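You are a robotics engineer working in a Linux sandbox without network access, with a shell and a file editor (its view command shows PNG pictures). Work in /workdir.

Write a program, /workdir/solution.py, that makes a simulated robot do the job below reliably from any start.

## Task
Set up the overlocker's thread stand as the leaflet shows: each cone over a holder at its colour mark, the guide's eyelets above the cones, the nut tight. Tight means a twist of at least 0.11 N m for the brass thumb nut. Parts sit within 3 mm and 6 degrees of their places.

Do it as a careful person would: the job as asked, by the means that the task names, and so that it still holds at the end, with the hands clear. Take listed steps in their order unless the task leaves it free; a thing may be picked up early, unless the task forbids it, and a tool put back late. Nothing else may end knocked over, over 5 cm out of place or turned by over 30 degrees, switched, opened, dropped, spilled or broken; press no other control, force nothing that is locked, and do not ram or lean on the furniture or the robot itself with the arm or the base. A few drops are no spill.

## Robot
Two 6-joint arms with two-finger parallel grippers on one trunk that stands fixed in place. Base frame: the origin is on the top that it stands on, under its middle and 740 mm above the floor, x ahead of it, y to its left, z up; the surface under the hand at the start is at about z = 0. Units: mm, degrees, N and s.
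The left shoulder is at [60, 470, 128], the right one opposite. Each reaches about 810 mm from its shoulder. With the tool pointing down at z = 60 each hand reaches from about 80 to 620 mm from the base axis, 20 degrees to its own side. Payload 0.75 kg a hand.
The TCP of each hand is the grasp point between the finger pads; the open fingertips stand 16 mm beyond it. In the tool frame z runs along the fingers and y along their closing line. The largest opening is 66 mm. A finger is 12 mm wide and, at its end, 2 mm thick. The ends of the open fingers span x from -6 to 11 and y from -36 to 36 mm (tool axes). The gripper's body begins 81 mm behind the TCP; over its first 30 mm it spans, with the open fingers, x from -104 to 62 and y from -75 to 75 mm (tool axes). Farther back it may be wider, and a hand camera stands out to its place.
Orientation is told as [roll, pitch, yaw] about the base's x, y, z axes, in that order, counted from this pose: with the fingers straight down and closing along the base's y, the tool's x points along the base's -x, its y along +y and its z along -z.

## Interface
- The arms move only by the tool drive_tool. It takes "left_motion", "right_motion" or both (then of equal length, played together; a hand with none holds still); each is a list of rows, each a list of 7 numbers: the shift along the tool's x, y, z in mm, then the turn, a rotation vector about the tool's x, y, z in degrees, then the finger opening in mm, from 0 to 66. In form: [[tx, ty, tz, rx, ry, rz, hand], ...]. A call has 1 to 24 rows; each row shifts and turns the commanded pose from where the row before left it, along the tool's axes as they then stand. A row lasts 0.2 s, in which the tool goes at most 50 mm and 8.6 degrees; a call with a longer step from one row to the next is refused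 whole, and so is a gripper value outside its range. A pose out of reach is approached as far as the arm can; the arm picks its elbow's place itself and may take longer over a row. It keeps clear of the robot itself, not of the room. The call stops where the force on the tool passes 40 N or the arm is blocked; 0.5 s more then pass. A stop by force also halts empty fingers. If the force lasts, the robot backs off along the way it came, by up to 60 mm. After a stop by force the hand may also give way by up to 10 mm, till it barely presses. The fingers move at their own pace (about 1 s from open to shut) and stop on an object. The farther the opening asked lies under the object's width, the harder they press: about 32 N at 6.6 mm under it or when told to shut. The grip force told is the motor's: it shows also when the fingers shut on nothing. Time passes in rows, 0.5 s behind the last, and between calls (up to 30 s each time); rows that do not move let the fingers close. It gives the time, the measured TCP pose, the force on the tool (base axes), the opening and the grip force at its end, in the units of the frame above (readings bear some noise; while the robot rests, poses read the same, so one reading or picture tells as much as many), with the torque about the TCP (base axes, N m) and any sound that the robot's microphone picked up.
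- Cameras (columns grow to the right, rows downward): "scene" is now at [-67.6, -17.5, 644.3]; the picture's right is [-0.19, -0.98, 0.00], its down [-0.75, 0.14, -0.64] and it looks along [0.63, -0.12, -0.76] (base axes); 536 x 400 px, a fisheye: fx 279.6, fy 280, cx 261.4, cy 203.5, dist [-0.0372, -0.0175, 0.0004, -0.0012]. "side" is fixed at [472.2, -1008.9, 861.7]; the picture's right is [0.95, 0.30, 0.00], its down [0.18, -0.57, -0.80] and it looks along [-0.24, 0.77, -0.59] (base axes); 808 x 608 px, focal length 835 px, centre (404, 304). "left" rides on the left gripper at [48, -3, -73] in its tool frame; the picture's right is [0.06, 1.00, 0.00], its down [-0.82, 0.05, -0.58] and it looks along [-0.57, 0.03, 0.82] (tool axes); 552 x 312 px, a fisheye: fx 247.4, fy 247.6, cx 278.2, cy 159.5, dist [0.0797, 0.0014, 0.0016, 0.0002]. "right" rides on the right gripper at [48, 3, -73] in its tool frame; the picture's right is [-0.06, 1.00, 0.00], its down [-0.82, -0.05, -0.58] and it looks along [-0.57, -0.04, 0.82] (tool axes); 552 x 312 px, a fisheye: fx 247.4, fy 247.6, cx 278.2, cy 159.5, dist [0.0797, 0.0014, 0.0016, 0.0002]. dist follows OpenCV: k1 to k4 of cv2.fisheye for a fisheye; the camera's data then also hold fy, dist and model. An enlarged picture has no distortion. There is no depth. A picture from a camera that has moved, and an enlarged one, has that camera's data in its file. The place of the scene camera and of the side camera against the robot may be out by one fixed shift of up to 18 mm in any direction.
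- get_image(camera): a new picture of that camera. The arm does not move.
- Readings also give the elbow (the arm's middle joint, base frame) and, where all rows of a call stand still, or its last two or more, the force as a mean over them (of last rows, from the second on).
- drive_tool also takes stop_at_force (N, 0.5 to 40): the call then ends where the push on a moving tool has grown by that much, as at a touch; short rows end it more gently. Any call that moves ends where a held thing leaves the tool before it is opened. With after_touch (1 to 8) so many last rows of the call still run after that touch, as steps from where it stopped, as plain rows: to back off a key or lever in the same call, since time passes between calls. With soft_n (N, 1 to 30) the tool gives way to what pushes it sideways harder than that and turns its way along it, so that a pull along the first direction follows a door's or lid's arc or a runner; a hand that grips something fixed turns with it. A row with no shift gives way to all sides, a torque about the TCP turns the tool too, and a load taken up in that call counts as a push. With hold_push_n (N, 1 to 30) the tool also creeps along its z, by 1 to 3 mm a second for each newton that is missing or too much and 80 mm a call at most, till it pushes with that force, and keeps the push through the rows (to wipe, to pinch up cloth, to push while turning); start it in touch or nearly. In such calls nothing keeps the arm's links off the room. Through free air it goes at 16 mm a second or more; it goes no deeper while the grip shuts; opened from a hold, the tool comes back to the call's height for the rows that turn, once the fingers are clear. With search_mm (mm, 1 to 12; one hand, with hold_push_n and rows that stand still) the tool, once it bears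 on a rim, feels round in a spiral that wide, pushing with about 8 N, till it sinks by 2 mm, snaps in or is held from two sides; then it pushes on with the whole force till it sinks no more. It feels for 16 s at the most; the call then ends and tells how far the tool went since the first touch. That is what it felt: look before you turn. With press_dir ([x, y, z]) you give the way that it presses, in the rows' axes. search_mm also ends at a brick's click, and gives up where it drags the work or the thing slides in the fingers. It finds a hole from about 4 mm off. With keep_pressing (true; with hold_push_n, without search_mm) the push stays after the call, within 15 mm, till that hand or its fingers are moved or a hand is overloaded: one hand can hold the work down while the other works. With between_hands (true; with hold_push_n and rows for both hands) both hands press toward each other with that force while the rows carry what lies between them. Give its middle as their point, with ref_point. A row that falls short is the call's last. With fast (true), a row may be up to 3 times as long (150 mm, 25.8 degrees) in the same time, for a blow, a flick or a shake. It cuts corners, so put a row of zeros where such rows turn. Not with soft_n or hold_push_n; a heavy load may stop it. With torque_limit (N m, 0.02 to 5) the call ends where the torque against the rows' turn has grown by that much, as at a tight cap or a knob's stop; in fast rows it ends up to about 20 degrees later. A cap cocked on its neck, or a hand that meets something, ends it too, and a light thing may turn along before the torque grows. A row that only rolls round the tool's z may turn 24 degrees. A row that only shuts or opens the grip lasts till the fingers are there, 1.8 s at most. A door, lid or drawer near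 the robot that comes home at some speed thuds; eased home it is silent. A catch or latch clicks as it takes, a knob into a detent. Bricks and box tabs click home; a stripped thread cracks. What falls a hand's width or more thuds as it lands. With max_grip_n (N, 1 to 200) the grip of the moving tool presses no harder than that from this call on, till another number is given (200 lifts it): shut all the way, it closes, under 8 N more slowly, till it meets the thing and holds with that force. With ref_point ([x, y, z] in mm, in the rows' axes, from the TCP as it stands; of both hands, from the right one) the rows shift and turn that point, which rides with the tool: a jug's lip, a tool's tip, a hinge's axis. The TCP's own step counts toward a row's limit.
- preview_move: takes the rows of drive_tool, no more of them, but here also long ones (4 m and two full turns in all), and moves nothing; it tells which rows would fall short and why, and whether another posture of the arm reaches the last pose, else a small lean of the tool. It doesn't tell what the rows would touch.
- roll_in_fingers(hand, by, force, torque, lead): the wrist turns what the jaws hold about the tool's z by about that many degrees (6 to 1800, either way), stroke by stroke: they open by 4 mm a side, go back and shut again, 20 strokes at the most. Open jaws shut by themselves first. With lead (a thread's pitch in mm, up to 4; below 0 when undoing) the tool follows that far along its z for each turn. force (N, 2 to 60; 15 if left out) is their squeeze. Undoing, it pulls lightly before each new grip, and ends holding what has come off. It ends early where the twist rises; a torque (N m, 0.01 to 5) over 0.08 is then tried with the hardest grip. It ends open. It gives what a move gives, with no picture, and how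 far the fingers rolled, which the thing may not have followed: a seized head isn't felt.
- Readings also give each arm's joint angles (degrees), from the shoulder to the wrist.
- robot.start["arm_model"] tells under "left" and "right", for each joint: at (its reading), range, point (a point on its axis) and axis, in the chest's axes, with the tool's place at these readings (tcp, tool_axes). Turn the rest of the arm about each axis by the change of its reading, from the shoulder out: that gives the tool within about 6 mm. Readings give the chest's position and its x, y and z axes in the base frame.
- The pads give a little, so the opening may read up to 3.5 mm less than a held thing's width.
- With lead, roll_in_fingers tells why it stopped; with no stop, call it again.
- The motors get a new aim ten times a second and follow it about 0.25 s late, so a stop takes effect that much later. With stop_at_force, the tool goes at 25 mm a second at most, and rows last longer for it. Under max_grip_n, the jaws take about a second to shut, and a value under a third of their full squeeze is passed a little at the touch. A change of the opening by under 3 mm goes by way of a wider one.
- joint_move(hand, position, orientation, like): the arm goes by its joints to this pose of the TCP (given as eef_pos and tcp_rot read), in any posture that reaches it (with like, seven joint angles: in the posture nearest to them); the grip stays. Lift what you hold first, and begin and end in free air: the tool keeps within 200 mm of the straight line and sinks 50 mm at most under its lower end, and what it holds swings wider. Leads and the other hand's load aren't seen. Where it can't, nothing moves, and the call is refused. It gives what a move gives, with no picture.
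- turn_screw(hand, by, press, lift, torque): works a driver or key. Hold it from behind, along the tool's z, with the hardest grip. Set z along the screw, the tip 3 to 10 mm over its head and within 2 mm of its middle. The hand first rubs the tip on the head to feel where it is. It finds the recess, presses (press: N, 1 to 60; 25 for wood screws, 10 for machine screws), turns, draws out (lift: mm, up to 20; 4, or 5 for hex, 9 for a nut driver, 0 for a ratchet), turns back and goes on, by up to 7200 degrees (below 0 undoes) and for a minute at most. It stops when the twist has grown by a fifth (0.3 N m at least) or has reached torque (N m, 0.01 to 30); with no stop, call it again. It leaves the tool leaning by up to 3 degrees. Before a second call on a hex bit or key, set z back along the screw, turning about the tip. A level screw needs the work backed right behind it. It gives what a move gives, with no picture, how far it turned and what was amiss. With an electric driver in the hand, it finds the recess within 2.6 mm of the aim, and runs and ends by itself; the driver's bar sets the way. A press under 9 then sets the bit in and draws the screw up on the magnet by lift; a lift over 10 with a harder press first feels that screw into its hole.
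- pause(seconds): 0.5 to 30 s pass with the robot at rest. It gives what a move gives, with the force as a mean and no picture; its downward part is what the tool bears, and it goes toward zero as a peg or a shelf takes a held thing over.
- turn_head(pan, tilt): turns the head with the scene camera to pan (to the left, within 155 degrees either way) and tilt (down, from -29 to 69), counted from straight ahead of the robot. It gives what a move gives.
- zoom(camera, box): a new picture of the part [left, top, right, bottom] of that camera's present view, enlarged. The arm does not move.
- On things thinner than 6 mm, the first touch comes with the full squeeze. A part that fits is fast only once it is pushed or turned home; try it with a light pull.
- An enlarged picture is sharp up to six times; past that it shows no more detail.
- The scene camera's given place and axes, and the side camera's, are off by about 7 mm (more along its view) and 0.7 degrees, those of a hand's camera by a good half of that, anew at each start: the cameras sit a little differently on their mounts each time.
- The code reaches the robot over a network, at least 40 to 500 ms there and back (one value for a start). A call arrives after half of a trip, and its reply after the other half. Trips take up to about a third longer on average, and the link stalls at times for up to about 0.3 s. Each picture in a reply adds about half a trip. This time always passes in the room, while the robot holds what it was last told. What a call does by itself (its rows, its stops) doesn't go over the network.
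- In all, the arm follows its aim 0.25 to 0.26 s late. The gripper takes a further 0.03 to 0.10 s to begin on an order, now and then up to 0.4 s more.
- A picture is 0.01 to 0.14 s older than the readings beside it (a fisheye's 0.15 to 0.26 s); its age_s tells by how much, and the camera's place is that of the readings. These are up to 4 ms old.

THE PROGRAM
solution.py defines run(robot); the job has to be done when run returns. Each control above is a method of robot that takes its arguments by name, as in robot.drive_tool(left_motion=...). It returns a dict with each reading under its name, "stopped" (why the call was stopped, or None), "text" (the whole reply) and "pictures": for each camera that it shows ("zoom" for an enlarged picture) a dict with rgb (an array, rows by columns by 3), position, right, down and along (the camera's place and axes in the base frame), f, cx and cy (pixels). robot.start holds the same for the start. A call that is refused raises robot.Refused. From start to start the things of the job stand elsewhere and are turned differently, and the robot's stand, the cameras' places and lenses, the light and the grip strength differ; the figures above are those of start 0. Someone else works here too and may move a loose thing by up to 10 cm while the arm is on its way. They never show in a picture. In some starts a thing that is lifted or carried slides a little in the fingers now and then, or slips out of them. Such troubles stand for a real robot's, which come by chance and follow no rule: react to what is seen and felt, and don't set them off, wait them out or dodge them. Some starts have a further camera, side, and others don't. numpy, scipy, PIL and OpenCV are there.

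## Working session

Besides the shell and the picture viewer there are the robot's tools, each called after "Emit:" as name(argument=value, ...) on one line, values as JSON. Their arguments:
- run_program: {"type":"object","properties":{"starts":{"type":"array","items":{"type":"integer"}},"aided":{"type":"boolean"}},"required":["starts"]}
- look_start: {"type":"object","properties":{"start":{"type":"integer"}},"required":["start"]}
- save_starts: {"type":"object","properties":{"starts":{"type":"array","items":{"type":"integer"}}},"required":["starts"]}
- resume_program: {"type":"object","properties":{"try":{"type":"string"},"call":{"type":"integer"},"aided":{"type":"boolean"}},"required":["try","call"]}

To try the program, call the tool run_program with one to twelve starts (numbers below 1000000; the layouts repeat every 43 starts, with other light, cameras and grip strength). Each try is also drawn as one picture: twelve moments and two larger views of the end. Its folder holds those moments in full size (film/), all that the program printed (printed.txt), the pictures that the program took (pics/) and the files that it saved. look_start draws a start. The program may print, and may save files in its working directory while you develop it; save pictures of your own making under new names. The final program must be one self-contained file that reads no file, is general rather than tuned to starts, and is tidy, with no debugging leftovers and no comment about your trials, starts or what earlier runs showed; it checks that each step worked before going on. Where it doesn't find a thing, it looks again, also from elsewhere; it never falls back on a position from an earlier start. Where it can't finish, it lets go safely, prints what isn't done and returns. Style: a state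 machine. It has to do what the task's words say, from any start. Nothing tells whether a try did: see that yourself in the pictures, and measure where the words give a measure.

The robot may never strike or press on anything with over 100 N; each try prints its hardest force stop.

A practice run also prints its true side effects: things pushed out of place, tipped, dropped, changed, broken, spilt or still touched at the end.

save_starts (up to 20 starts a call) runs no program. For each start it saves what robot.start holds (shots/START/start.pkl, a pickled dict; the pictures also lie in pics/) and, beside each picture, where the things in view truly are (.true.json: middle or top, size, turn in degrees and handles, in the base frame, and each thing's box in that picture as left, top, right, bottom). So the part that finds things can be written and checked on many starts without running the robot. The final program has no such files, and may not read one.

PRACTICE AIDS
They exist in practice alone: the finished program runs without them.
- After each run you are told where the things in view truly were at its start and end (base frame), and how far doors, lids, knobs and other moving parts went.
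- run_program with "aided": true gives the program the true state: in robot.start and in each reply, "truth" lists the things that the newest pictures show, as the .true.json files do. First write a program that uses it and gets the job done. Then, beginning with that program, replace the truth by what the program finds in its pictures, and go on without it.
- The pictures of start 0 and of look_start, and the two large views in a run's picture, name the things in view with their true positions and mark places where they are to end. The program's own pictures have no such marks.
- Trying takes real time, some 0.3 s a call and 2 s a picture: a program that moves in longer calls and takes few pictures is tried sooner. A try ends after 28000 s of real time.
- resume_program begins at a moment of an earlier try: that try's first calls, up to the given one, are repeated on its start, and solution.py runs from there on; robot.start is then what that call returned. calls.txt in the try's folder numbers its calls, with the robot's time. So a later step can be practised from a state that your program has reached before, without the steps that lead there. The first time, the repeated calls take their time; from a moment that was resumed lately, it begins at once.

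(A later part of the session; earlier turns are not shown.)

Emit:
run_program(starts=[195,197,215,191,216,217,218,219,220,221,222,223])

```text
start 195: the program ran to its end; ended at 1665 s after 833 calls; force stops 0; side effects: none; picture: runs/057_start195/film.png
truly, at the start (base frame, mm): white cone holder middle [176.0, 67.0, 20.0], turned 146.0 degrees; white cone holder middle [222.0, 287.0, 20.0], turned 25.0 degrees; white cone holder middle [213.0, 182.0, 20.0], turned 29.0 degrees; white cone holder middle [310.0, 169.0, 20.0], turned 59.0 degrees; yellow thread cone middle [445.0, -416.0, 55.0], turned -62.0 degrees; teal thread cone middle [192.0, -86.0, 55.0], turned 98.0 degrees; black thread cone middle [190.0, -351.0, 55.0], turned -72.0 degrees; red thread cone middle [183.0, -249.0, 55.0], turned 10.0 degrees; silver lower mast middle [440.0, 285.0, 59.0], turned -90.0 degrees; black upper mast middle [440.0, 215.0, 53.0], turned -90.0 degrees; grey thread guide middle [444.0, -31.0, 7.0], turned -92.0 degrees; brass thumb nut middle [515.0, 43.0, 6.0], turned 177.0 degrees; leaflet middle [656.0, -65.0, 133.0], turned -90.0 degrees
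truly, at the end (base frame, mm): white cone holder middle [176.0, 67.0, 20.0], turned 146.0 degrees; white cone holder middle [222.0, 287.0, 20.0], turned 25.0 degrees; white cone holder middle [213.0, 182.0, 20.0], turned 29.0 degrees; white cone holder middle [310.0, 169.0, 20.0], turned 59.0 degrees; yellow thread cone middle [445.0, -416.0, 55.0], turned -62.0 degrees; teal thread cone middle [192.0, -86.0, 55.0], turned 98.0 degrees; black thread cone middle [190.0, -351.0, 55.0], turned -72.0 degrees; red thread cone middle [183.0, -249.0, 55.0], turned 10.0 degrees; silver lower mast middle [355.0, -50.0, 71.0], turned -90.0 degrees; black upper mast middle [355.0, -50.0, 155.0], turned -87.0 degrees; grey thread guide middle [326.0, -51.0, 183.0], turned -90.0 degrees; brass thumb nut middle [355.0, -50.0, 196.0], turned -139.0 degrees
#237 fetch: stopped in row 6 (right hand): the held thing left the tool; the commanded pose is now the measured one
#567 turn_over: the thread does not take the nut
#833 The thread stand is set up.
#833 end t1665 calls 833 seated 4 troubles {'fetch': 1, 'turn_over': 1}

start 197: the program ran to its end; ended at 1597 s after 852 calls; force stops 0; side effects: none; picture: runs/057_start197/film.png
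truly, at the start (base frame, mm): white cone holder middle [134.0, 184.0, 20.0], turned 1.0 degrees; white cone holder middle [131.0, 306.0, 20.0], turned 72.0 degrees; white cone holder middle [302.0, 313.0, 20.0], turned -20.0 degrees; white cone holder middle [227.0, 466.0, 20.0], turned 42.0 degrees; yellow thread cone middle [394.0, -294.0, 55.0], turned 97.0 degrees; teal thread cone middle [139.0, -206.0, 55.0], turned -147.0 degrees; black thread cone middle [5.0, -264.0, 55.0], turned -175.0 degrees; red thread cone middle [248.0, -227.0, 55.0], turned 175.0 degrees; silver lower mast middle [390.0, 385.0, 59.0], turned -90.0 degrees; black upper mast middle [390.0, 315.0, 53.0], turned -90.0 degrees; grey thread guide middle [406.0, -4.0, 7.0], turned -89.0 degrees; brass thumb nut middle [404.0, 239.0, 6.0], turned -87.0 degrees
truly, at the end (base frame, mm): white cone holder middle [134.0, 184.0, 20.0], turned 1.0 degrees; white cone holder middle [131.0, 306.0, 20.0], turned 72.0 degrees; white cone holder middle [302.0, 313.0, 20.0], turned -20.0 degrees; white cone holder middle [227.0, 466.0, 20.0], turned 42.0 degrees; yellow thread cone middle [394.0, -294.0, 55.0], turned 97.0 degrees; teal thread cone middle [139.0, -206.0, 55.0], turned -147.0 degrees; black thread cone middle [5.0, -264.0, 55.0], turned -175.0 degrees; red thread cone middle [248.0, -227.0, 55.0], turned 175.0 degrees; silver lower mast middle [305.0, 50.0, 71.0], turned -91.0 degrees; black upper mast middle [305.0, 50.0, 155.0], turned -87.0 degrees; grey thread guide middle [276.0, 50.0, 183.0], turned -90.0 degrees; brass thumb nut middle [305.0, 50.0, 196.0], turned 45.0 degrees
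#548 turn_over: the thread does not take the nut
#852 The thread stand is set up.
#852 end t1597 calls 852 seated 4 troubles {'turn_over': 1}

start 215: the program ran to its end; ended at 1545 s after 841 calls; force stops 0; side effects: none; picture: runs/057_start215/film.png
truly, at the start (base frame, mm): white cone holder middle [166.0, 143.0, 20.0], turned 92.0 degrees; white cone holder middle [210.0, 284.0, 20.0], turned -92.0 degrees; white cone holder middle [354.0, 215.0, 20.0], turned -85.0 degrees; white cone holder middle [317.0, 311.0, 20.0], turned 98.0 degrees; yellow thread cone middle [282.0, -354.0, 55.0], turned 110.0 degrees; teal thread cone middle [144.0, -153.0, 55.0], turned 39.0 degrees; black thread cone middle [141.0, -313.0, 55.0], turned -139.0 degrees; red thread cone middle [386.0, -236.0, 55.0], turned -101.0 degrees; silver lower mast middle [440.0, 335.0, 59.0], turned -90.0 degrees; black upper mast middle [440.0, 265.0, 53.0], turned -90.0 degrees; grey thread guide middle [469.0, -50.0, 7.0], turned -95.0 degrees; brass thumb nut middle [391.0, 53.0, 6.0], turned -176.0 degrees; leaflet middle [640.0, -93.0, 133.0], turned -91.0 degrees
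truly, at the end (base frame, mm): white cone holder middle [166.0, 143.0, 20.0], turned 92.0 degrees; white cone holder middle [210.0, 284.0, 20.0], turned -92.0 degrees; white cone holder middle [354.0, 215.0, 20.0], turned -85.0 degrees; white cone holder middle [317.0, 311.0, 20.0], turned 98.0 degrees; yellow thread cone middle [282.0, -354.0, 55.0], turned 110.0 degrees; teal thread cone middle [144.0, -153.0, 55.0], turned 39.0 degrees; black thread cone middle [141.0, -313.0, 55.0], turned -139.0 degrees; red thread cone middle [386.0, -236.0, 55.0], turned -101.0 degrees; silver lower mast middle [355.0, 0.0, 71.0], turned -90.0 degrees; black upper mast middle [355.0, 0.0, 155.0], turned -86.0 degrees; grey thread guide middle [325.0, 0.0, 183.0], turned -90.0 degrees; brass thumb nut middle [355.0, 0.0, 196.0], turned 100.0 degrees
#539 turn_over: the thread does not take the nut
#841 The thread stand is set up.
#841 end t1545 calls 841 seated 4 troubles {'turn_over': 1}

start 191: the program ran to its end; ended at 1425 s after 798 calls; force stops 0; side effects: none; picture: runs/057_start191/film.png
truly, at the start (base frame, mm): white cone holder middle [218.0, 300.0, 20.0], turned -69.0 degrees; white cone holder middle [229.0, 455.0, 20.0], turned -157.0 degrees; white cone holder middle [354.0, 365.0, 20.0], turned 91.0 degrees; white cone holder middle [355.0, 456.0, 20.0], turned -144.0 degrees; yellow thread cone middle [305.0, -352.0, 55.0], turned -141.0 degrees; teal thread cone middle [155.0, -111.0, 55.0], turned 179.0 degrees; black thread cone middle [163.0, -330.0, 55.0], turned -123.0 degrees; red thread cone middle [304.0, -237.0, 55.0], turned -123.0 degrees; silver lower mast middle [440.0, 385.0, 59.0], turned -90.0 degrees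; black upper mast middle [440.0, 315.0, 53.0], turned -90.0 degrees; grey thread guide middle [426.0, -16.0, 7.0], turned -94.0 degrees; brass thumb nut middle [292.0, 320.0, 6.0], turned -152.0 degrees
truly, at the end (base frame, mm): white cone holder middle [218.0, 300.0, 20.0], turned -69.0 degrees; white cone holder middle [229.0, 455.0, 20.0], turned -157.0 degrees; white cone holder middle [354.0, 365.0, 20.0], turned 91.0 degrees; white cone holder middle [355.0, 456.0, 20.0], turned -144.0 degrees; yellow thread cone middle [305.0, -352.0, 55.0], turned -141.0 degrees; teal thread cone middle [155.0, -111.0, 55.0], turned 179.0 degrees; black thread cone middle [163.0, -330.0, 55.0], turned -123.0 degrees; red thread cone middle [304.0, -237.0, 55.0], turned -123.0 degrees; silver lower mast middle [355.0, 50.0, 71.0], turned -93.0 degrees; black upper mast middle [355.0, 50.0, 155.0], turned -89.0 degrees; grey thread guide middle [326.0, 50.0, 183.0], turned -91.0 degrees; brass thumb nut middle [355.0, 50.0, 196.0], turned 117.0 degrees
#541 turn_over: the thread does not take the nut
#798 The thread stand is set up.
#798 end t1425 calls 798 seated 4 troubles {'turn_over': 1}

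start 216: the program ran to its end; ended at 1406 s after 774 calls; force stops 0; side effects: none; picture: runs/057_start216/film.png
truly, at the start (base frame, mm): white cone holder middle [99.0, 261.0, 20.0], turned 93.0 degrees; white cone holder middle [198.0, 223.0, 20.0], turned -167.0 degrees; white cone holder middle [320.0, 272.0, 20.0], turned -85.0 degrees; white cone holder middle [240.0, 372.0, 20.0], turned -118.0 degrees; yellow thread cone middle [454.0, -283.0, 55.0], turned 62.0 degrees; teal thread cone middle [167.0, -191.0, 55.0], turned 147.0 degrees; black thread cone middle [369.0, -370.0, 55.0], turned -81.0 degrees; red thread cone middle [264.0, -243.0, 55.0], turned -79.0 degrees; silver lower mast middle [440.0, 335.0, 59.0], turned -90.0 degrees; black upper mast middle [440.0, 265.0, 53.0], turned -90.0 degrees; grey thread guide middle [452.0, -13.0, 7.0], turned -95.0 degrees; brass thumb nut middle [432.0, 188.0, 6.0], turned 20.0 degrees
truly, at the end (base frame, mm): white cone holder middle [99.0, 261.0, 20.0], turned 93.0 degrees; white cone holder middle [198.0, 223.0, 20.0], turned -167.0 degrees; white cone holder middle [320.0, 272.0, 20.0], turned -85.0 degrees; white cone holder middle [240.0, 372.0, 20.0], turned -118.0 degrees; yellow thread cone middle [454.0, -283.0, 55.0], turned 62.0 degrees; teal thread cone middle [167.0, -191.0, 55.0], turned 147.0 degrees; black thread cone middle [369.0, -370.0, 55.0], turned -81.0 degrees; red thread cone middle [264.0, -243.0, 55.0], turned -79.0 degrees; silver lower mast middle [355.0, 0.0, 71.0], turned -89.0 degrees; black upper mast middle [355.0, 0.0, 155.0], turned -89.0 degrees; grey thread guide middle [326.0, 1.0, 183.0], turned -90.0 degrees; brass thumb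 nut middle [355.0, 0.0, 196.0], turned -137.0 degrees
#503 turn_over: the thread does not take the nut
#774 The thread stand is set up.
#774 end t1406 calls 774 seated 4 troubles {'turn_over': 1}

start 217: the program ran to its end; ended at 1466 s after 802 calls; force stops 0; side effects: none; picture: runs/057_start217/film.png
truly, at the start (base frame, mm): white cone holder middle [308.0, 127.0, 20.0], turned 177.0 degrees; white cone holder middle [311.0, 236.0, 20.0], turned -169.0 degrees; white cone holder middle [385.0, 115.0, 20.0], turned -101.0 degrees; white cone holder middle [402.0, 332.0, 20.0], turned 72.0 degrees; yellow thread cone middle [466.0, -409.0, 55.0], turned 97.0 degrees; teal thread cone middle [147.0, -311.0, 55.0], turned -99.0 degrees; black thread cone middle [357.0, -503.0, 55.0], turned -59.0 degrees; red thread cone middle [293.0, -350.0, 55.0], turned 40.0 degrees; silver lower mast middle [440.0, 235.0, 59.0], turned -90.0 degrees; black upper mast middle [440.0, 165.0, 53.0], turned -90.0 degrees; grey thread guide middle [473.0, -158.0, 7.0], turned -91.0 degrees; brass thumb nut middle [457.0, 63.0, 6.0], turned 88.0 degrees; leaflet middle [640.0, -15.0, 133.0], turned -93.0 degrees
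truly, at the end (base frame, mm): white cone holder middle [308.0, 127.0, 20.0], turned 177.0 degrees; white cone holder middle [311.0, 236.0, 20.0], turned -169.0 degrees; white cone holder middle [385.0, 115.0, 20.0], turned -101.0 degrees; white cone holder middle [402.0, 332.0, 20.0], turned 72.0 degrees; yellow thread cone middle [466.0, -409.0, 55.0], turned 97.0 degrees; teal thread cone middle [147.0, -311.0, 55.0], turned -99.0 degrees; black thread cone middle [357.0, -503.0, 55.0], turned -59.0 degrees; red thread cone middle [293.0, -350.0, 55.0], turned 40.0 degrees; silver lower mast middle [355.0, -100.0, 71.0], turned -92.0 degrees; black upper mast middle [355.0, -100.0, 155.0], turned -89.0 degrees; grey thread guide middle [326.0, -99.0, 183.0], turned -90.0 degrees; brass thumb nut middle [355.0, -100.0, 196.0], turned -37.0 degrees
#534 turn_over: the thread does not take the nut
#568 fetch: the right arm has no free way to [ 157. -155.   63.]
#573 fetch: the right arm has no free way to [ 157. -155.   63.]
#802 The thread stand is set up.
#802 end t1466 calls 802 seated 4 troubles {'turn_over': 1, 'fetch': 2}

start 218: the program ran to its end; ended at 1350 s after 755 calls; force stops 2, the hardest at 40 N; side effects: none; picture: runs/057_start218/film.png
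truly, at the start (base frame, mm): white cone holder middle [121.0, 232.0, 20.0], turned -30.0 degrees; white cone holder middle [157.0, 352.0, 20.0], turned 176.0 degrees; white cone holder middle [201.0, 169.0, 20.0], turned -170.0 degrees; white cone holder middle [206.0, 281.0, 20.0], turned -157.0 degrees; yellow thread cone middle [259.0, -465.0, 55.0], turned 140.0 degrees; teal thread cone middle [12.0, -240.0, 55.0], turned 50.0 degrees; black thread cone middle [100.0, -329.0, 55.0], turned -101.0 degrees; red thread cone middle [230.0, -327.0, 55.0], turned -64.0 degrees; silver lower mast middle [290.0, 285.0, 59.0], turned -90.0 degrees; black upper mast middle [290.0, 215.0, 53.0], turned -90.0 degrees; grey thread guide middle [285.0, -96.0, 7.0], turned -87.0 degrees; brass thumb nut middle [264.0, 118.0, 6.0], turned 81.0 degrees; leaflet middle [486.0, -110.0, 133.0], turned -93.0 degrees
truly, at the end (base frame, mm): white cone holder middle [121.0, 232.0, 20.0], turned -30.0 degrees; white cone holder middle [157.0, 352.0, 20.0], turned 176.0 degrees; white cone holder middle [201.0, 169.0, 20.0], turned -170.0 degrees; white cone holder middle [206.0, 281.0, 20.0], turned -157.0 degrees; yellow thread cone middle [259.0, -465.0, 55.0], turned 140.0 degrees; teal thread cone middle [12.0, -240.0, 55.0], turned 50.0 degrees; black thread cone middle [100.0, -329.0, 55.0], turned -101.0 degrees; red thread cone middle [230.0, -327.0, 55.0], turned -64.0 degrees; silver lower mast middle [205.0, -50.0, 71.0], turned -91.0 degrees; black upper mast middle [205.0, -50.0, 155.0], turned -87.0 degrees; grey thread guide middle [175.0, -50.0, 183.0], turned -90.0 degrees; brass thumb nut middle [205.0, -50.0, 196.0], turned -14.0 degrees
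#486 turn_over: the thread does not take the nut
#524 fetch: stopped in row 19 (left hand): the force on the tool passed its limit at 40 N (the readings are from after the stop); the commanded pose is now the measured one
#755 The thread stand is set up.
#755 end t1350 calls 755 seated 4 troubles {'turn_over': 1, 'fetch': 1}

start 219: the program ran to its end; ended at 1455 s after 791 calls; force stops 0; side effects: none; picture: runs/057_start219/film.png
truly, at the start (base frame, mm): white cone holder middle [144.0, 35.0, 20.0], turned 17.0 degrees; white cone holder middle [248.0, 172.0, 20.0], turned 102.0 degrees; white cone holder middle [317.0, 218.0, 20.0], turned -84.0 degrees; white cone holder middle [176.0, 261.0, 20.0], turned 51.0 degrees; yellow thread cone middle [401.0, -502.0, 55.0], turned 100.0 degrees; teal thread cone middle [83.0, -279.0, 55.0], turned -15.0 degrees; black thread cone middle [188.0, -397.0, 55.0], turned -64.0 degrees; red thread cone middle [257.0, -313.0, 55.0], turned 92.0 degrees; silver lower mast middle [440.0, 235.0, 59.0], turned -90.0 degrees; black upper mast middle [440.0, 165.0, 53.0], turned -90.0 degrees; grey thread guide middle [456.0, -125.0, 7.0], turned -106.0 degrees; brass thumb nut middle [414.0, 100.0, 6.0], turned -70.0 degrees; leaflet middle [663.0, -90.0, 133.0], turned -89.0 degrees
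truly, at the end (base frame, mm): white cone holder middle [144.0, 35.0, 20.0], turned 17.0 degrees; white cone holder middle [248.0, 172.0, 20.0], turned 102.0 degrees; white cone holder middle [318.0, 218.0, 20.0], turned -86.0 degrees; white cone holder middle [176.0, 261.0, 20.0], turned 51.0 degrees; yellow thread cone middle [401.0, -502.0, 55.0], turned 100.0 degrees; teal thread cone middle [83.0, -279.0, 55.0], turned -15.0 degrees; black thread cone middle [188.0, -397.0, 55.0], turned -64.0 degrees; red thread cone middle [257.0, -313.0, 55.0], turned 92.0 degrees; silver lower mast middle [355.0, -100.0, 71.0], turned -88.0 degrees; black upper mast middle [355.0, -100.0, 155.0], turned -89.0 degrees; grey thread guide middle [325.0, -100.0, 183.0], turned -90.0 degrees; brass thumb nut middle [355.0, -100.0, 196.0], turned -125.0 degrees
#540 turn_over: the thread does not take the nut
#791 The thread stand is set up.
#791 end t1454 calls 791 seated 4 troubles {'turn_over': 1}

start 220: the program ran to its end; ended at 1632 s after 775 calls; force stops 0; side effects: none; picture: runs/057_start220/film.png
truly, at the start (base frame, mm): white cone holder middle [113.0, 281.0, 20.0], turned 122.0 degrees; white cone holder middle [235.0, 441.0, 20.0], turned 15.0 degrees; white cone holder middle [240.0, 300.0, 20.0], turned -36.0 degrees; white cone holder middle [321.0, 328.0, 20.0], turned 135.0 degrees; yellow thread cone middle [390.0, -294.0, 55.0], turned -60.0 degrees; teal thread cone middle [166.0, -210.0, 55.0], turned -112.0 degrees; black thread cone middle [209.0, -383.0, 55.0], turned -53.0 degrees; red thread cone middle [272.0, -195.0, 55.0], turned 72.0 degrees; silver lower mast middle [440.0, 385.0, 59.0], turned -90.0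 degrees; black upper mast middle [440.0, 315.0, 53.0], turned -90.0 degrees; grey thread guide middle [462.0, 9.0, 7.0], turned -86.0 degrees; brass thumb nut middle [431.0, 193.0, 6.0], turned -150.0 degrees; leaflet middle [638.0, 68.0, 133.0], turned -94.0 degrees
truly, at the end (base frame, mm): white cone holder middle [113.0, 281.0, 20.0], turned 122.0 degrees; white cone holder middle [235.0, 441.0, 20.0], turned 15.0 degrees; white cone holder middle [240.0, 300.0, 20.0], turned -36.0 degrees; white cone holder middle [321.0, 328.0, 20.0], turned 135.0 degrees; yellow thread cone middle [390.0, -294.0, 55.0], turned -60.0 degrees; teal thread cone middle [166.0, -210.0, 55.0], turned -112.0 degrees; black thread cone middle [209.0, -383.0, 55.0], turned -53.0 degrees; red thread cone middle [272.0, -195.0, 55.0], turned 72.0 degrees; silver lower mast middle [355.0, 50.0, 71.0], turned -92.0 degrees; black upper mast middle [355.0, 50.0, 155.0], turned -90.0 degrees; grey thread guide middle [326.0, 50.0, 183.0], turned -90.0 degrees; brass thumb nut middle [355.0, 50.0, 196.0], turned -147.0 degrees
#493 turn_over: the thread does not take the nut
#775 The thread stand is set up.
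#775 end t1632 calls 775 seated 4 troubles {'turn_over': 1}

start 221: the program ran to its end; ended at 1366 s after 764 calls; force stops 0; side effects: none; picture: runs/057_start221/film.png
truly, at the start (base frame, mm): white cone holder middle [110.0, 209.0, 20.0], turned -65.0 degrees; white cone holder middle [0.0, 239.0, 20.0], turned 159.0 degrees; white cone holder middle [216.0, 203.0, 20.0], turned -127.0 degrees; white cone holder middle [146.0, 316.0, 20.0], turned 58.0 degrees; yellow thread cone middle [427.0, -424.0, 55.0], turned -1.0 degrees; teal thread cone middle [84.0, -236.0, 55.0], turned 97.0 degrees; black thread cone middle [193.0, -458.0, 55.0], turned -98.0 degrees; red thread cone middle [202.0, -297.0, 55.0], turned -25.0 degrees; silver lower mast middle [340.0, 285.0, 59.0], turned -90.0 degrees; black upper mast middle [340.0, 215.0, 53.0], turned -90.0 degrees; grey thread guide middle [343.0, -92.0, 7.0], turned -86.0 degrees; brass thumb nut middle [346.0, 136.0, 6.0], turned -57.0 degrees; leaflet middle [528.0, 48.0, 133.0], turned -96.0 degrees
truly, at the end (base frame, mm): white cone holder middle [110.0, 209.0, 20.0], turned -65.0 degrees; white cone holder middle [0.0, 239.0, 20.0], turned 159.0 degrees; white cone holder middle [216.0, 203.0, 20.0], turned -127.0 degrees; white cone holder middle [146.0, 316.0, 20.0], turned 58.0 degrees; yellow thread cone middle [427.0, -424.0, 55.0], turned -1.0 degrees; teal thread cone middle [84.0, -236.0, 55.0], turned 97.0 degrees; black thread cone middle [193.0, -458.0, 55.0], turned -98.0 degrees; red thread cone middle [202.0, -297.0, 55.0], turned -25.0 degrees; silver lower mast middle [255.0, -50.0, 71.0], turned -93.0 degrees; black upper mast middle [255.0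, -50.0, 155.0], turned -90.0 degrees; grey thread guide middle [226.0, -49.0, 183.0], turned -90.0 degrees; brass thumb nut middle [255.0, -50.0, 196.0], turned 67.0 degrees
#503 turn_over: the thread does not take the nut
#764 The thread stand is set up.
#764 end t1366 calls 764 seated 4 troubles {'turn_over': 1}

start 222: the program ran to its end; ended at 1429 s after 766 calls; force stops 0; side effects: none; picture: runs/057_start222/film.png
truly, at the start (base frame, mm): white cone holder middle [201.0, 244.0, 20.0], turned 17.0 degrees; white cone holder middle [215.0, 339.0, 20.0], turned -66.0 degrees; white cone holder middle [337.0, 301.0, 20.0], turned -120.0 degrees; white cone holder middle [319.0, 449.0, 20.0], turned -98.0 degrees; yellow thread cone middle [265.0, -274.0, 55.0], turned 28.0 degrees; teal thread cone middle [189.0, -166.0, 55.0], turned 112.0 degrees; black thread cone middle [102.0, -241.0, 55.0], turned 78.0 degrees; red thread cone middle [448.0, -202.0, 55.0], turned 81.0 degrees; silver lower mast middle [440.0, 385.0, 59.0], turned -90.0 degrees; black upper mast middle [440.0, 315.0, 53.0], turned -90.0 degrees; grey thread guide middle [472.0, 41.0, 7.0], turned -84.0 degrees; brass thumb nut middle [501.0, 233.0, 6.0], turned 41.0 degrees
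truly, at the end (base frame, mm): white cone holder middle [201.0, 244.0, 20.0], turned 17.0 degrees; white cone holder middle [215.0, 339.0, 20.0], turned -66.0 degrees; white cone holder middle [337.0, 301.0, 20.0], turned -120.0 degrees; white cone holder middle [319.0, 449.0, 20.0], turned -98.0 degrees; yellow thread cone middle [265.0, -274.0, 55.0], turned 28.0 degrees; teal thread cone middle [189.0, -166.0, 55.0], turned 112.0 degrees; black thread cone middle [102.0, -241.0, 55.0], turned 78.0 degrees; red thread cone middle [448.0, -202.0, 55.0], turned 81.0 degrees; silver lower mast middle [355.0, 50.0, 71.0], turned -90.0 degrees; black upper mast middle [354.0, 50.0, 155.0], turned -88.0 degrees; grey thread guide middle [325.0, 49.0, 183.0], turned -90.0 degrees; brass thumb nut middle [354.0, 50.0, 196.0], turned -162.0 degrees
#503 turn_over: the thread does not take the nut
#766 The thread stand is set up.
#766 end t1429 calls 766 seated 4 troubles {'turn_over': 1}

start 223: the program ran to its end; ended at 646 s after 393 calls; force stops 0; side effects: none; picture: runs/057_start223/film.png
truly, at the start (base frame, mm): white cone holder middle [144.0, 41.0, 20.0], turned 35.0 degrees; white cone holder middle [168.0, 185.0, 20.0], turned 174.0 degrees; white cone holder middle [301.0, 177.0, 20.0], turned 147.0 degrees; white cone holder middle [228.0, 342.0, 20.0], turned -46.0 degrees; yellow thread cone middle [430.0, -345.0, 55.0], turned -143.0 degrees; teal thread cone middle [131.0, -304.0, 55.0], turned -99.0 degrees; black thread cone middle [187.0, -402.0, 55.0], turned -164.0 degrees; red thread cone middle [339.0, -346.0, 55.0], turned 75.0 degrees; silver lower mast middle [390.0, 285.0, 59.0], turned -90.0 degrees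; black upper mast middle [390.0, 215.0, 53.0], turned -90.0 degrees; grey thread guide middle [434.0, -139.0, 7.0], turned -93.0 degrees; brass thumb nut middle [487.0, 65.0, 6.0], turned 101.0 degrees; leaflet middle [620.0, -115.0, 133.0], turned -91.0 degrees
truly, at the end (base frame, mm): white cone holder middle [144.0, 41.0, 20.0], turned 35.0 degrees; white cone holder middle [168.0, 185.0, 20.0], turned 174.0 degrees; white cone holder middle [301.0, 177.0, 20.0], turned 147.0 degrees; white cone holder middle [228.0, 342.0, 20.0], turned -46.0 degrees; yellow thread cone middle [430.0, -345.0, 55.0], turned -143.0 degrees; teal thread cone middle [131.0, -304.0, 55.0], turned -99.0 degrees; black thread cone middle [187.0, -402.0, 55.0], turned -164.0 degrees; red thread cone middle [339.0, -346.0, 55.0], turned 75.0 degrees; silver lower mast middle [305.0, -50.0, 71.0], turned -90.0 degrees; black upper mast middle [305.0, -50.0, 155.0], turned -90.0 degrees; grey thread guide middle [276.0, -50.0, 183.0], turned -90.0 degrees; brass thumb nut middle [305.0, -50.0, 196.0], turned 32.0 degrees
#70 fetch: the nut is not where it was
#393 The thread stand is set up.
#393 end t646 calls 393 seated 4 troubles {'fetch': 1}
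```

```bash
cd /workdir && ls && wc -l src/*.py && cp -r src src_old8 && cat build.sh && ls runs | tail -20
```

```text
P1.pkl
PF.pkl
PF2.pkl
S.pkl
al.py
build.sh
bundle.py
dev.py
ed.py
lint.py
lv.py
mont.py
pics
resume.txt
rough.py
rp.py
runs
shots
solution.py
src
src_old1
src_old2
src_old3
src_old4
src_old5
src_old6
src_old7
start0
t1.py
t10.py
t11.py
t12.py
t13.py
t2.py
t20.py
t21.py
t22.py
t23.py
t24.py
t3.py
t30.py
t31.py
t32.py
t33.py
t4.py
t40.py
t41.py
t42.py
t5.py
t50.py
t51.py
t6.py
t60.py
t61.py
t62.py
t63.py
t64.py
t7.py
t70.py
t71.py
t72.py
t73.py
t74.py
t75.py
t76.py
t77.py
t78.py
t79.py
t8.py
t80.py
t81.py
t82.py
t83.py
t84.py
t85.py
t86.py
t87.py
t88.py
t89.py
t9.py
t90.py
t91.py
t92.py
t93.py
truth.py
v
x
xlib.py
   113 src/a_base.py
   355 src/b_vision.py
   267 src/c_parts.py
    90 src/d_chain.py
   315 src/e_arm.py
   230 src/f_head.py
    69 src/g_hand.py
   318 src/h_plan.py
   172 src/i_scene.py
   570 src/j_job.py
  2499 total
#!/bin/bash
# build.sh [experiment.py]: concatenates the sources (and an experiment that overrides run)
cd /workdir; cat src/*.py $@ > solution.py; python3 -c "import ast;ast.parse(open('solution.py').read())"
056_start195
056_start196
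056_start197
056_start198
056_start199
056_start200
056_start201
056_start215
057_start191
057_start195
057_start197
057_start215
057_start216
057_start217
057_start218
057_start219
057_start220
057_start221
057_start222
057_start223
```

```bash
cd /workdir && grep -n "#52[0-9]" runs/057_start218/log.txt | head -40; ls runs/057_start218
```

```text
303:   move#520 l 3 [295. 520. 250.] err [-0.1 -0.7  0.7] slack 201 g 66.0
304:#522 t906 r1070 take_stock
305:#522 t906 r1070 choose
306:#522 t906 r1072 fetch NUT left lean 45 turn 120 from [439. 223.  11.] to [420. 225.   0.] RELAY axis [ 0.95  0.3  -0.  ] -> [0. 0. 1.] pinch [0.  0.  8.5]
309:#524 t913 r1077 recover
311:#527 t916 r1080 survey
312:   move#528 l 3 [295. 520. 250.] err [-5.   1.5  5.3] slack 202 g 66.0
calls.txt
ck
film
film.png
log.txt
pics
printed.txt
solution.py
views.pkl
```

```bash
cd /workdir && sed -n 280,345p runs/057_start218/log.txt; sed -n 520,530p runs/057_start218/calls.txt | cut -c1-400; cat runs/057_start218/printed.txt | tail -30
```

```text
   move#491 l 3 [295. 520. 250.] err [-0.2 -1.2  1.7] slack 200 g 66.0
#493 t856 r1015 take_stock
#493 t856 r1015 choose
#493 t856 r1018 fetch NUT left lean 135 turn 135 from [198. -48. 202.] to [439. 223.  11.] RELAY axis [-0. -0. -1.] -> [ 0.95  0.3  -0.  ] pinch [0.  0.  2.5]
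   move#495 l 3 [231. -16. 244.] err [ 0.9 -0.4 -0.1] slack 63 g 66.0
   find#497 sNUT 0.85 n129 [ 0.84 -1.06 -0.28  0.39  0.62  0.  ]
   move#498 l 2 [204. -41. 214.] err [ 1.2  0.3 -1.3] slack 74 g 46.0
   creep True calls 5 [0.61 1.27 6.78] -> [0.18 0.73 2.65]
   lower 2.7 [204.9 -41.7 206.1] F [-2.4  3.1  2.3] g 46.0
   move#506 l 1 [205. -42. 238.] err [ 0.1 -1.9  1.1] slack 60 g 23.2
#506 t878 r1038 carry
   move#508 l 3 [436. 222.  34.] err [ 0.9 -1.3 -0.8] slack 220 g 22.8
#508 t888 r1050 align
   find#510 sNUT 0.74 n102 [-0.91  0.76 -0.29  0.32  0.57  0.03]
   stand False [0. 0. 0. 0. 0. 0.]
#512 t890 r1055 set_down
   move#513 l 1 [437. 221.  26.] err [ 1.2 -0.4  0.1] slack 221 g 22.8
   lower 6.0 [ 8.75 -8.23  1.05  0.05  0.   -0.25] F [-0.6 -1.   7.5] g 22.8
   lower 6.0 [ 8.71 -7.71  1.38  0.12  0.45 -0.05] F [-1.7  1.  10.9] g 22.8
#515 t895 r1060 release
   move#518 l 1 [424. 218.  35.] err [-0.3 -0.7 -1.1] slack 224 g 38.8
   move#519 l 1 [401. 210.  59.] err [-0.5  0.1 -1.4] slack 228 g 66.0
#519 t900 r1065 survey
   move#520 l 3 [295. 520. 250.] err [-0.1 -0.7  0.7] slack 201 g 66.0
#522 t906 r1070 take_stock
#522 t906 r1070 choose
#522 t906 r1072 fetch NUT left lean 45 turn 120 from [439. 223.  11.] to [420. 225.   0.] RELAY axis [ 0.95  0.3  -0.  ] -> [0. 0. 1.] pinch [0.  0.  8.5]
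   !! 524 drive_tool stopped in row 19 (left hand): the force on the tool passed its limit at 40 N (the readings are from after the stop); the commanded pose is now the measured one []
PRINT fetch: stopped in row 19 (left hand): the force on the tool passed its limit at 40 N (the readings are from after the stop); the commanded pose is now the measured one
#524 t913 r1077 recover
   !! 527 drive_tool stopped in row 4 (left hand): the force on the tool passed its limit at 40 N (the readings are from after the stop); the commanded pose is now the measured one []
#527 t916 r1080 survey
   move#528 l 3 [295. 520. 250.] err [-5.   1.5  5.3] slack 202 g 66.0
#530 t922 r1085 take_stock
#530 t922 r1085 choose
#530 t922 r1087 fetch NUT left lean 45 turn 120 from [439. 223.  11.] to [420. 225.   0.] RELAY axis [ 0.95  0.3  -0.  ] -> [0. 0. 1.] pinch [0.  0.  8.5]
   move#532 l 3 [489. 251.  55.] err [-3.3  0.5  7.3] slack 28 g 66.0
   find#534 sNUT 0.90 n140 [ 1.4   1.59  1.8  -0.07 -0.28 -0.  ]
   move#535 l 2 [459. 228.  25.] err [-0.2 -0.1 -4.1] slack 52 g 46.0
   creep True calls 1 [ 1.62 -0.64  3.85] -> [ 0.02 -0.38  1.9 ]
   lower 1.9 [457.1 227.9  18.8] F [ 5.  -1.   6.6] g 45.6
   move#539 l 1 [455. 230.  47.] err [ 1.3 -0.6 -2.3] slack 49 g 22.4
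#539 t937 r1100 carry
   move#540 l 3 [415. 224.  29.] err [-0.8  1.3 -1.8] slack 238 g 22.4
#540 t943 r1106 align
   find#542 sNUT 1.00 n103 [ 0.28 -0.48 -0.62  0.41  0.2   0.  ]
   stand False [0. 0. 0. 0. 0. 0.]
#544 t945 r1111 set_down
   move#545 l 1 [417. 223.  21.] err [ 1.3 -3.4  2. ] slack 235 g 22.0
   lower 6.0 [ 4.21  2.93  1.9   0.32 -0.27 -0.44] F [-7.8  8.   5.1] g 22.4
   lower 6.0 [ 4.28  3.69  1.6   0.34  0.02 -0.64] F [-7.7 10.3  9.9] g 22.4
#547 t950 r1116 release
   move#550 l 1 [405. 215.  32.] err [-0.3  0.5 -1. ] slack 239 g 38.4
   move#551 l 1 [381. 209.  56.] err [-0.5  0.3 -0.3] slack 242 g 66.0
#551 t955 r1120 survey
   move#552 l 3 [295. 520. 250.] err [ 0.  -0.2  2.5] slack 200 g 66.0
#554 t961 r1126 take_stock
#554 t961 r1126 choose
#554 t961 r1126 fetch NUT left lean 16 turn 70 from [420. 225.   0.] to [198. -48. 195.] 
   move#556 l 3 [406. 234.  72.] err [-1.4  0.1 -0.1] slack 213 g 66.0
   find#558 sNUT 0.86 n155 [ 4.51  2.82 -0.86 -0.27 -0.03 -0.  ]
   move#559 l 2 [422. 220.  27.] err [ 0.7 -0.2  1. ] slack 208 g 46.0
   creep True calls 3 [ 2.42 -1.4   9.09] -> [ 1.13 -0.18  2.72]
   lower 2.7 [421.3 220.6  19.2] F [-4.8  1.8  4.4] g 46.0
   move#565 l 1 [421. 220.  51.] err [ 0.3  0.1 -2. ] slack 200 g 22.8
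#565 t977 r1139 carry
520 904.9 s drive_tool
521 905.9 s turn_head
522 906.0 s get_image
523 908.3 s joint_move
524 913.2 s drive_tool
525 914.0 s joint_move
526 914.7 s joint_move
527 916.0 s drive_tool
528 920.5 s drive_tool
529 921.6 s turn_head
530 921.6 s get_image
#486 turn_over: the thread does not take the nut
#524 fetch: stopped in row 19 (left hand): the force on the tool passed its limit at 40 N (the readings are from after the stop); the commanded pose is now the measured one
#755 The thread stand is set up.
#755 end t1350 calls 755 seated 4 troubles {'turn_over': 1, 'fetch': 1}
```

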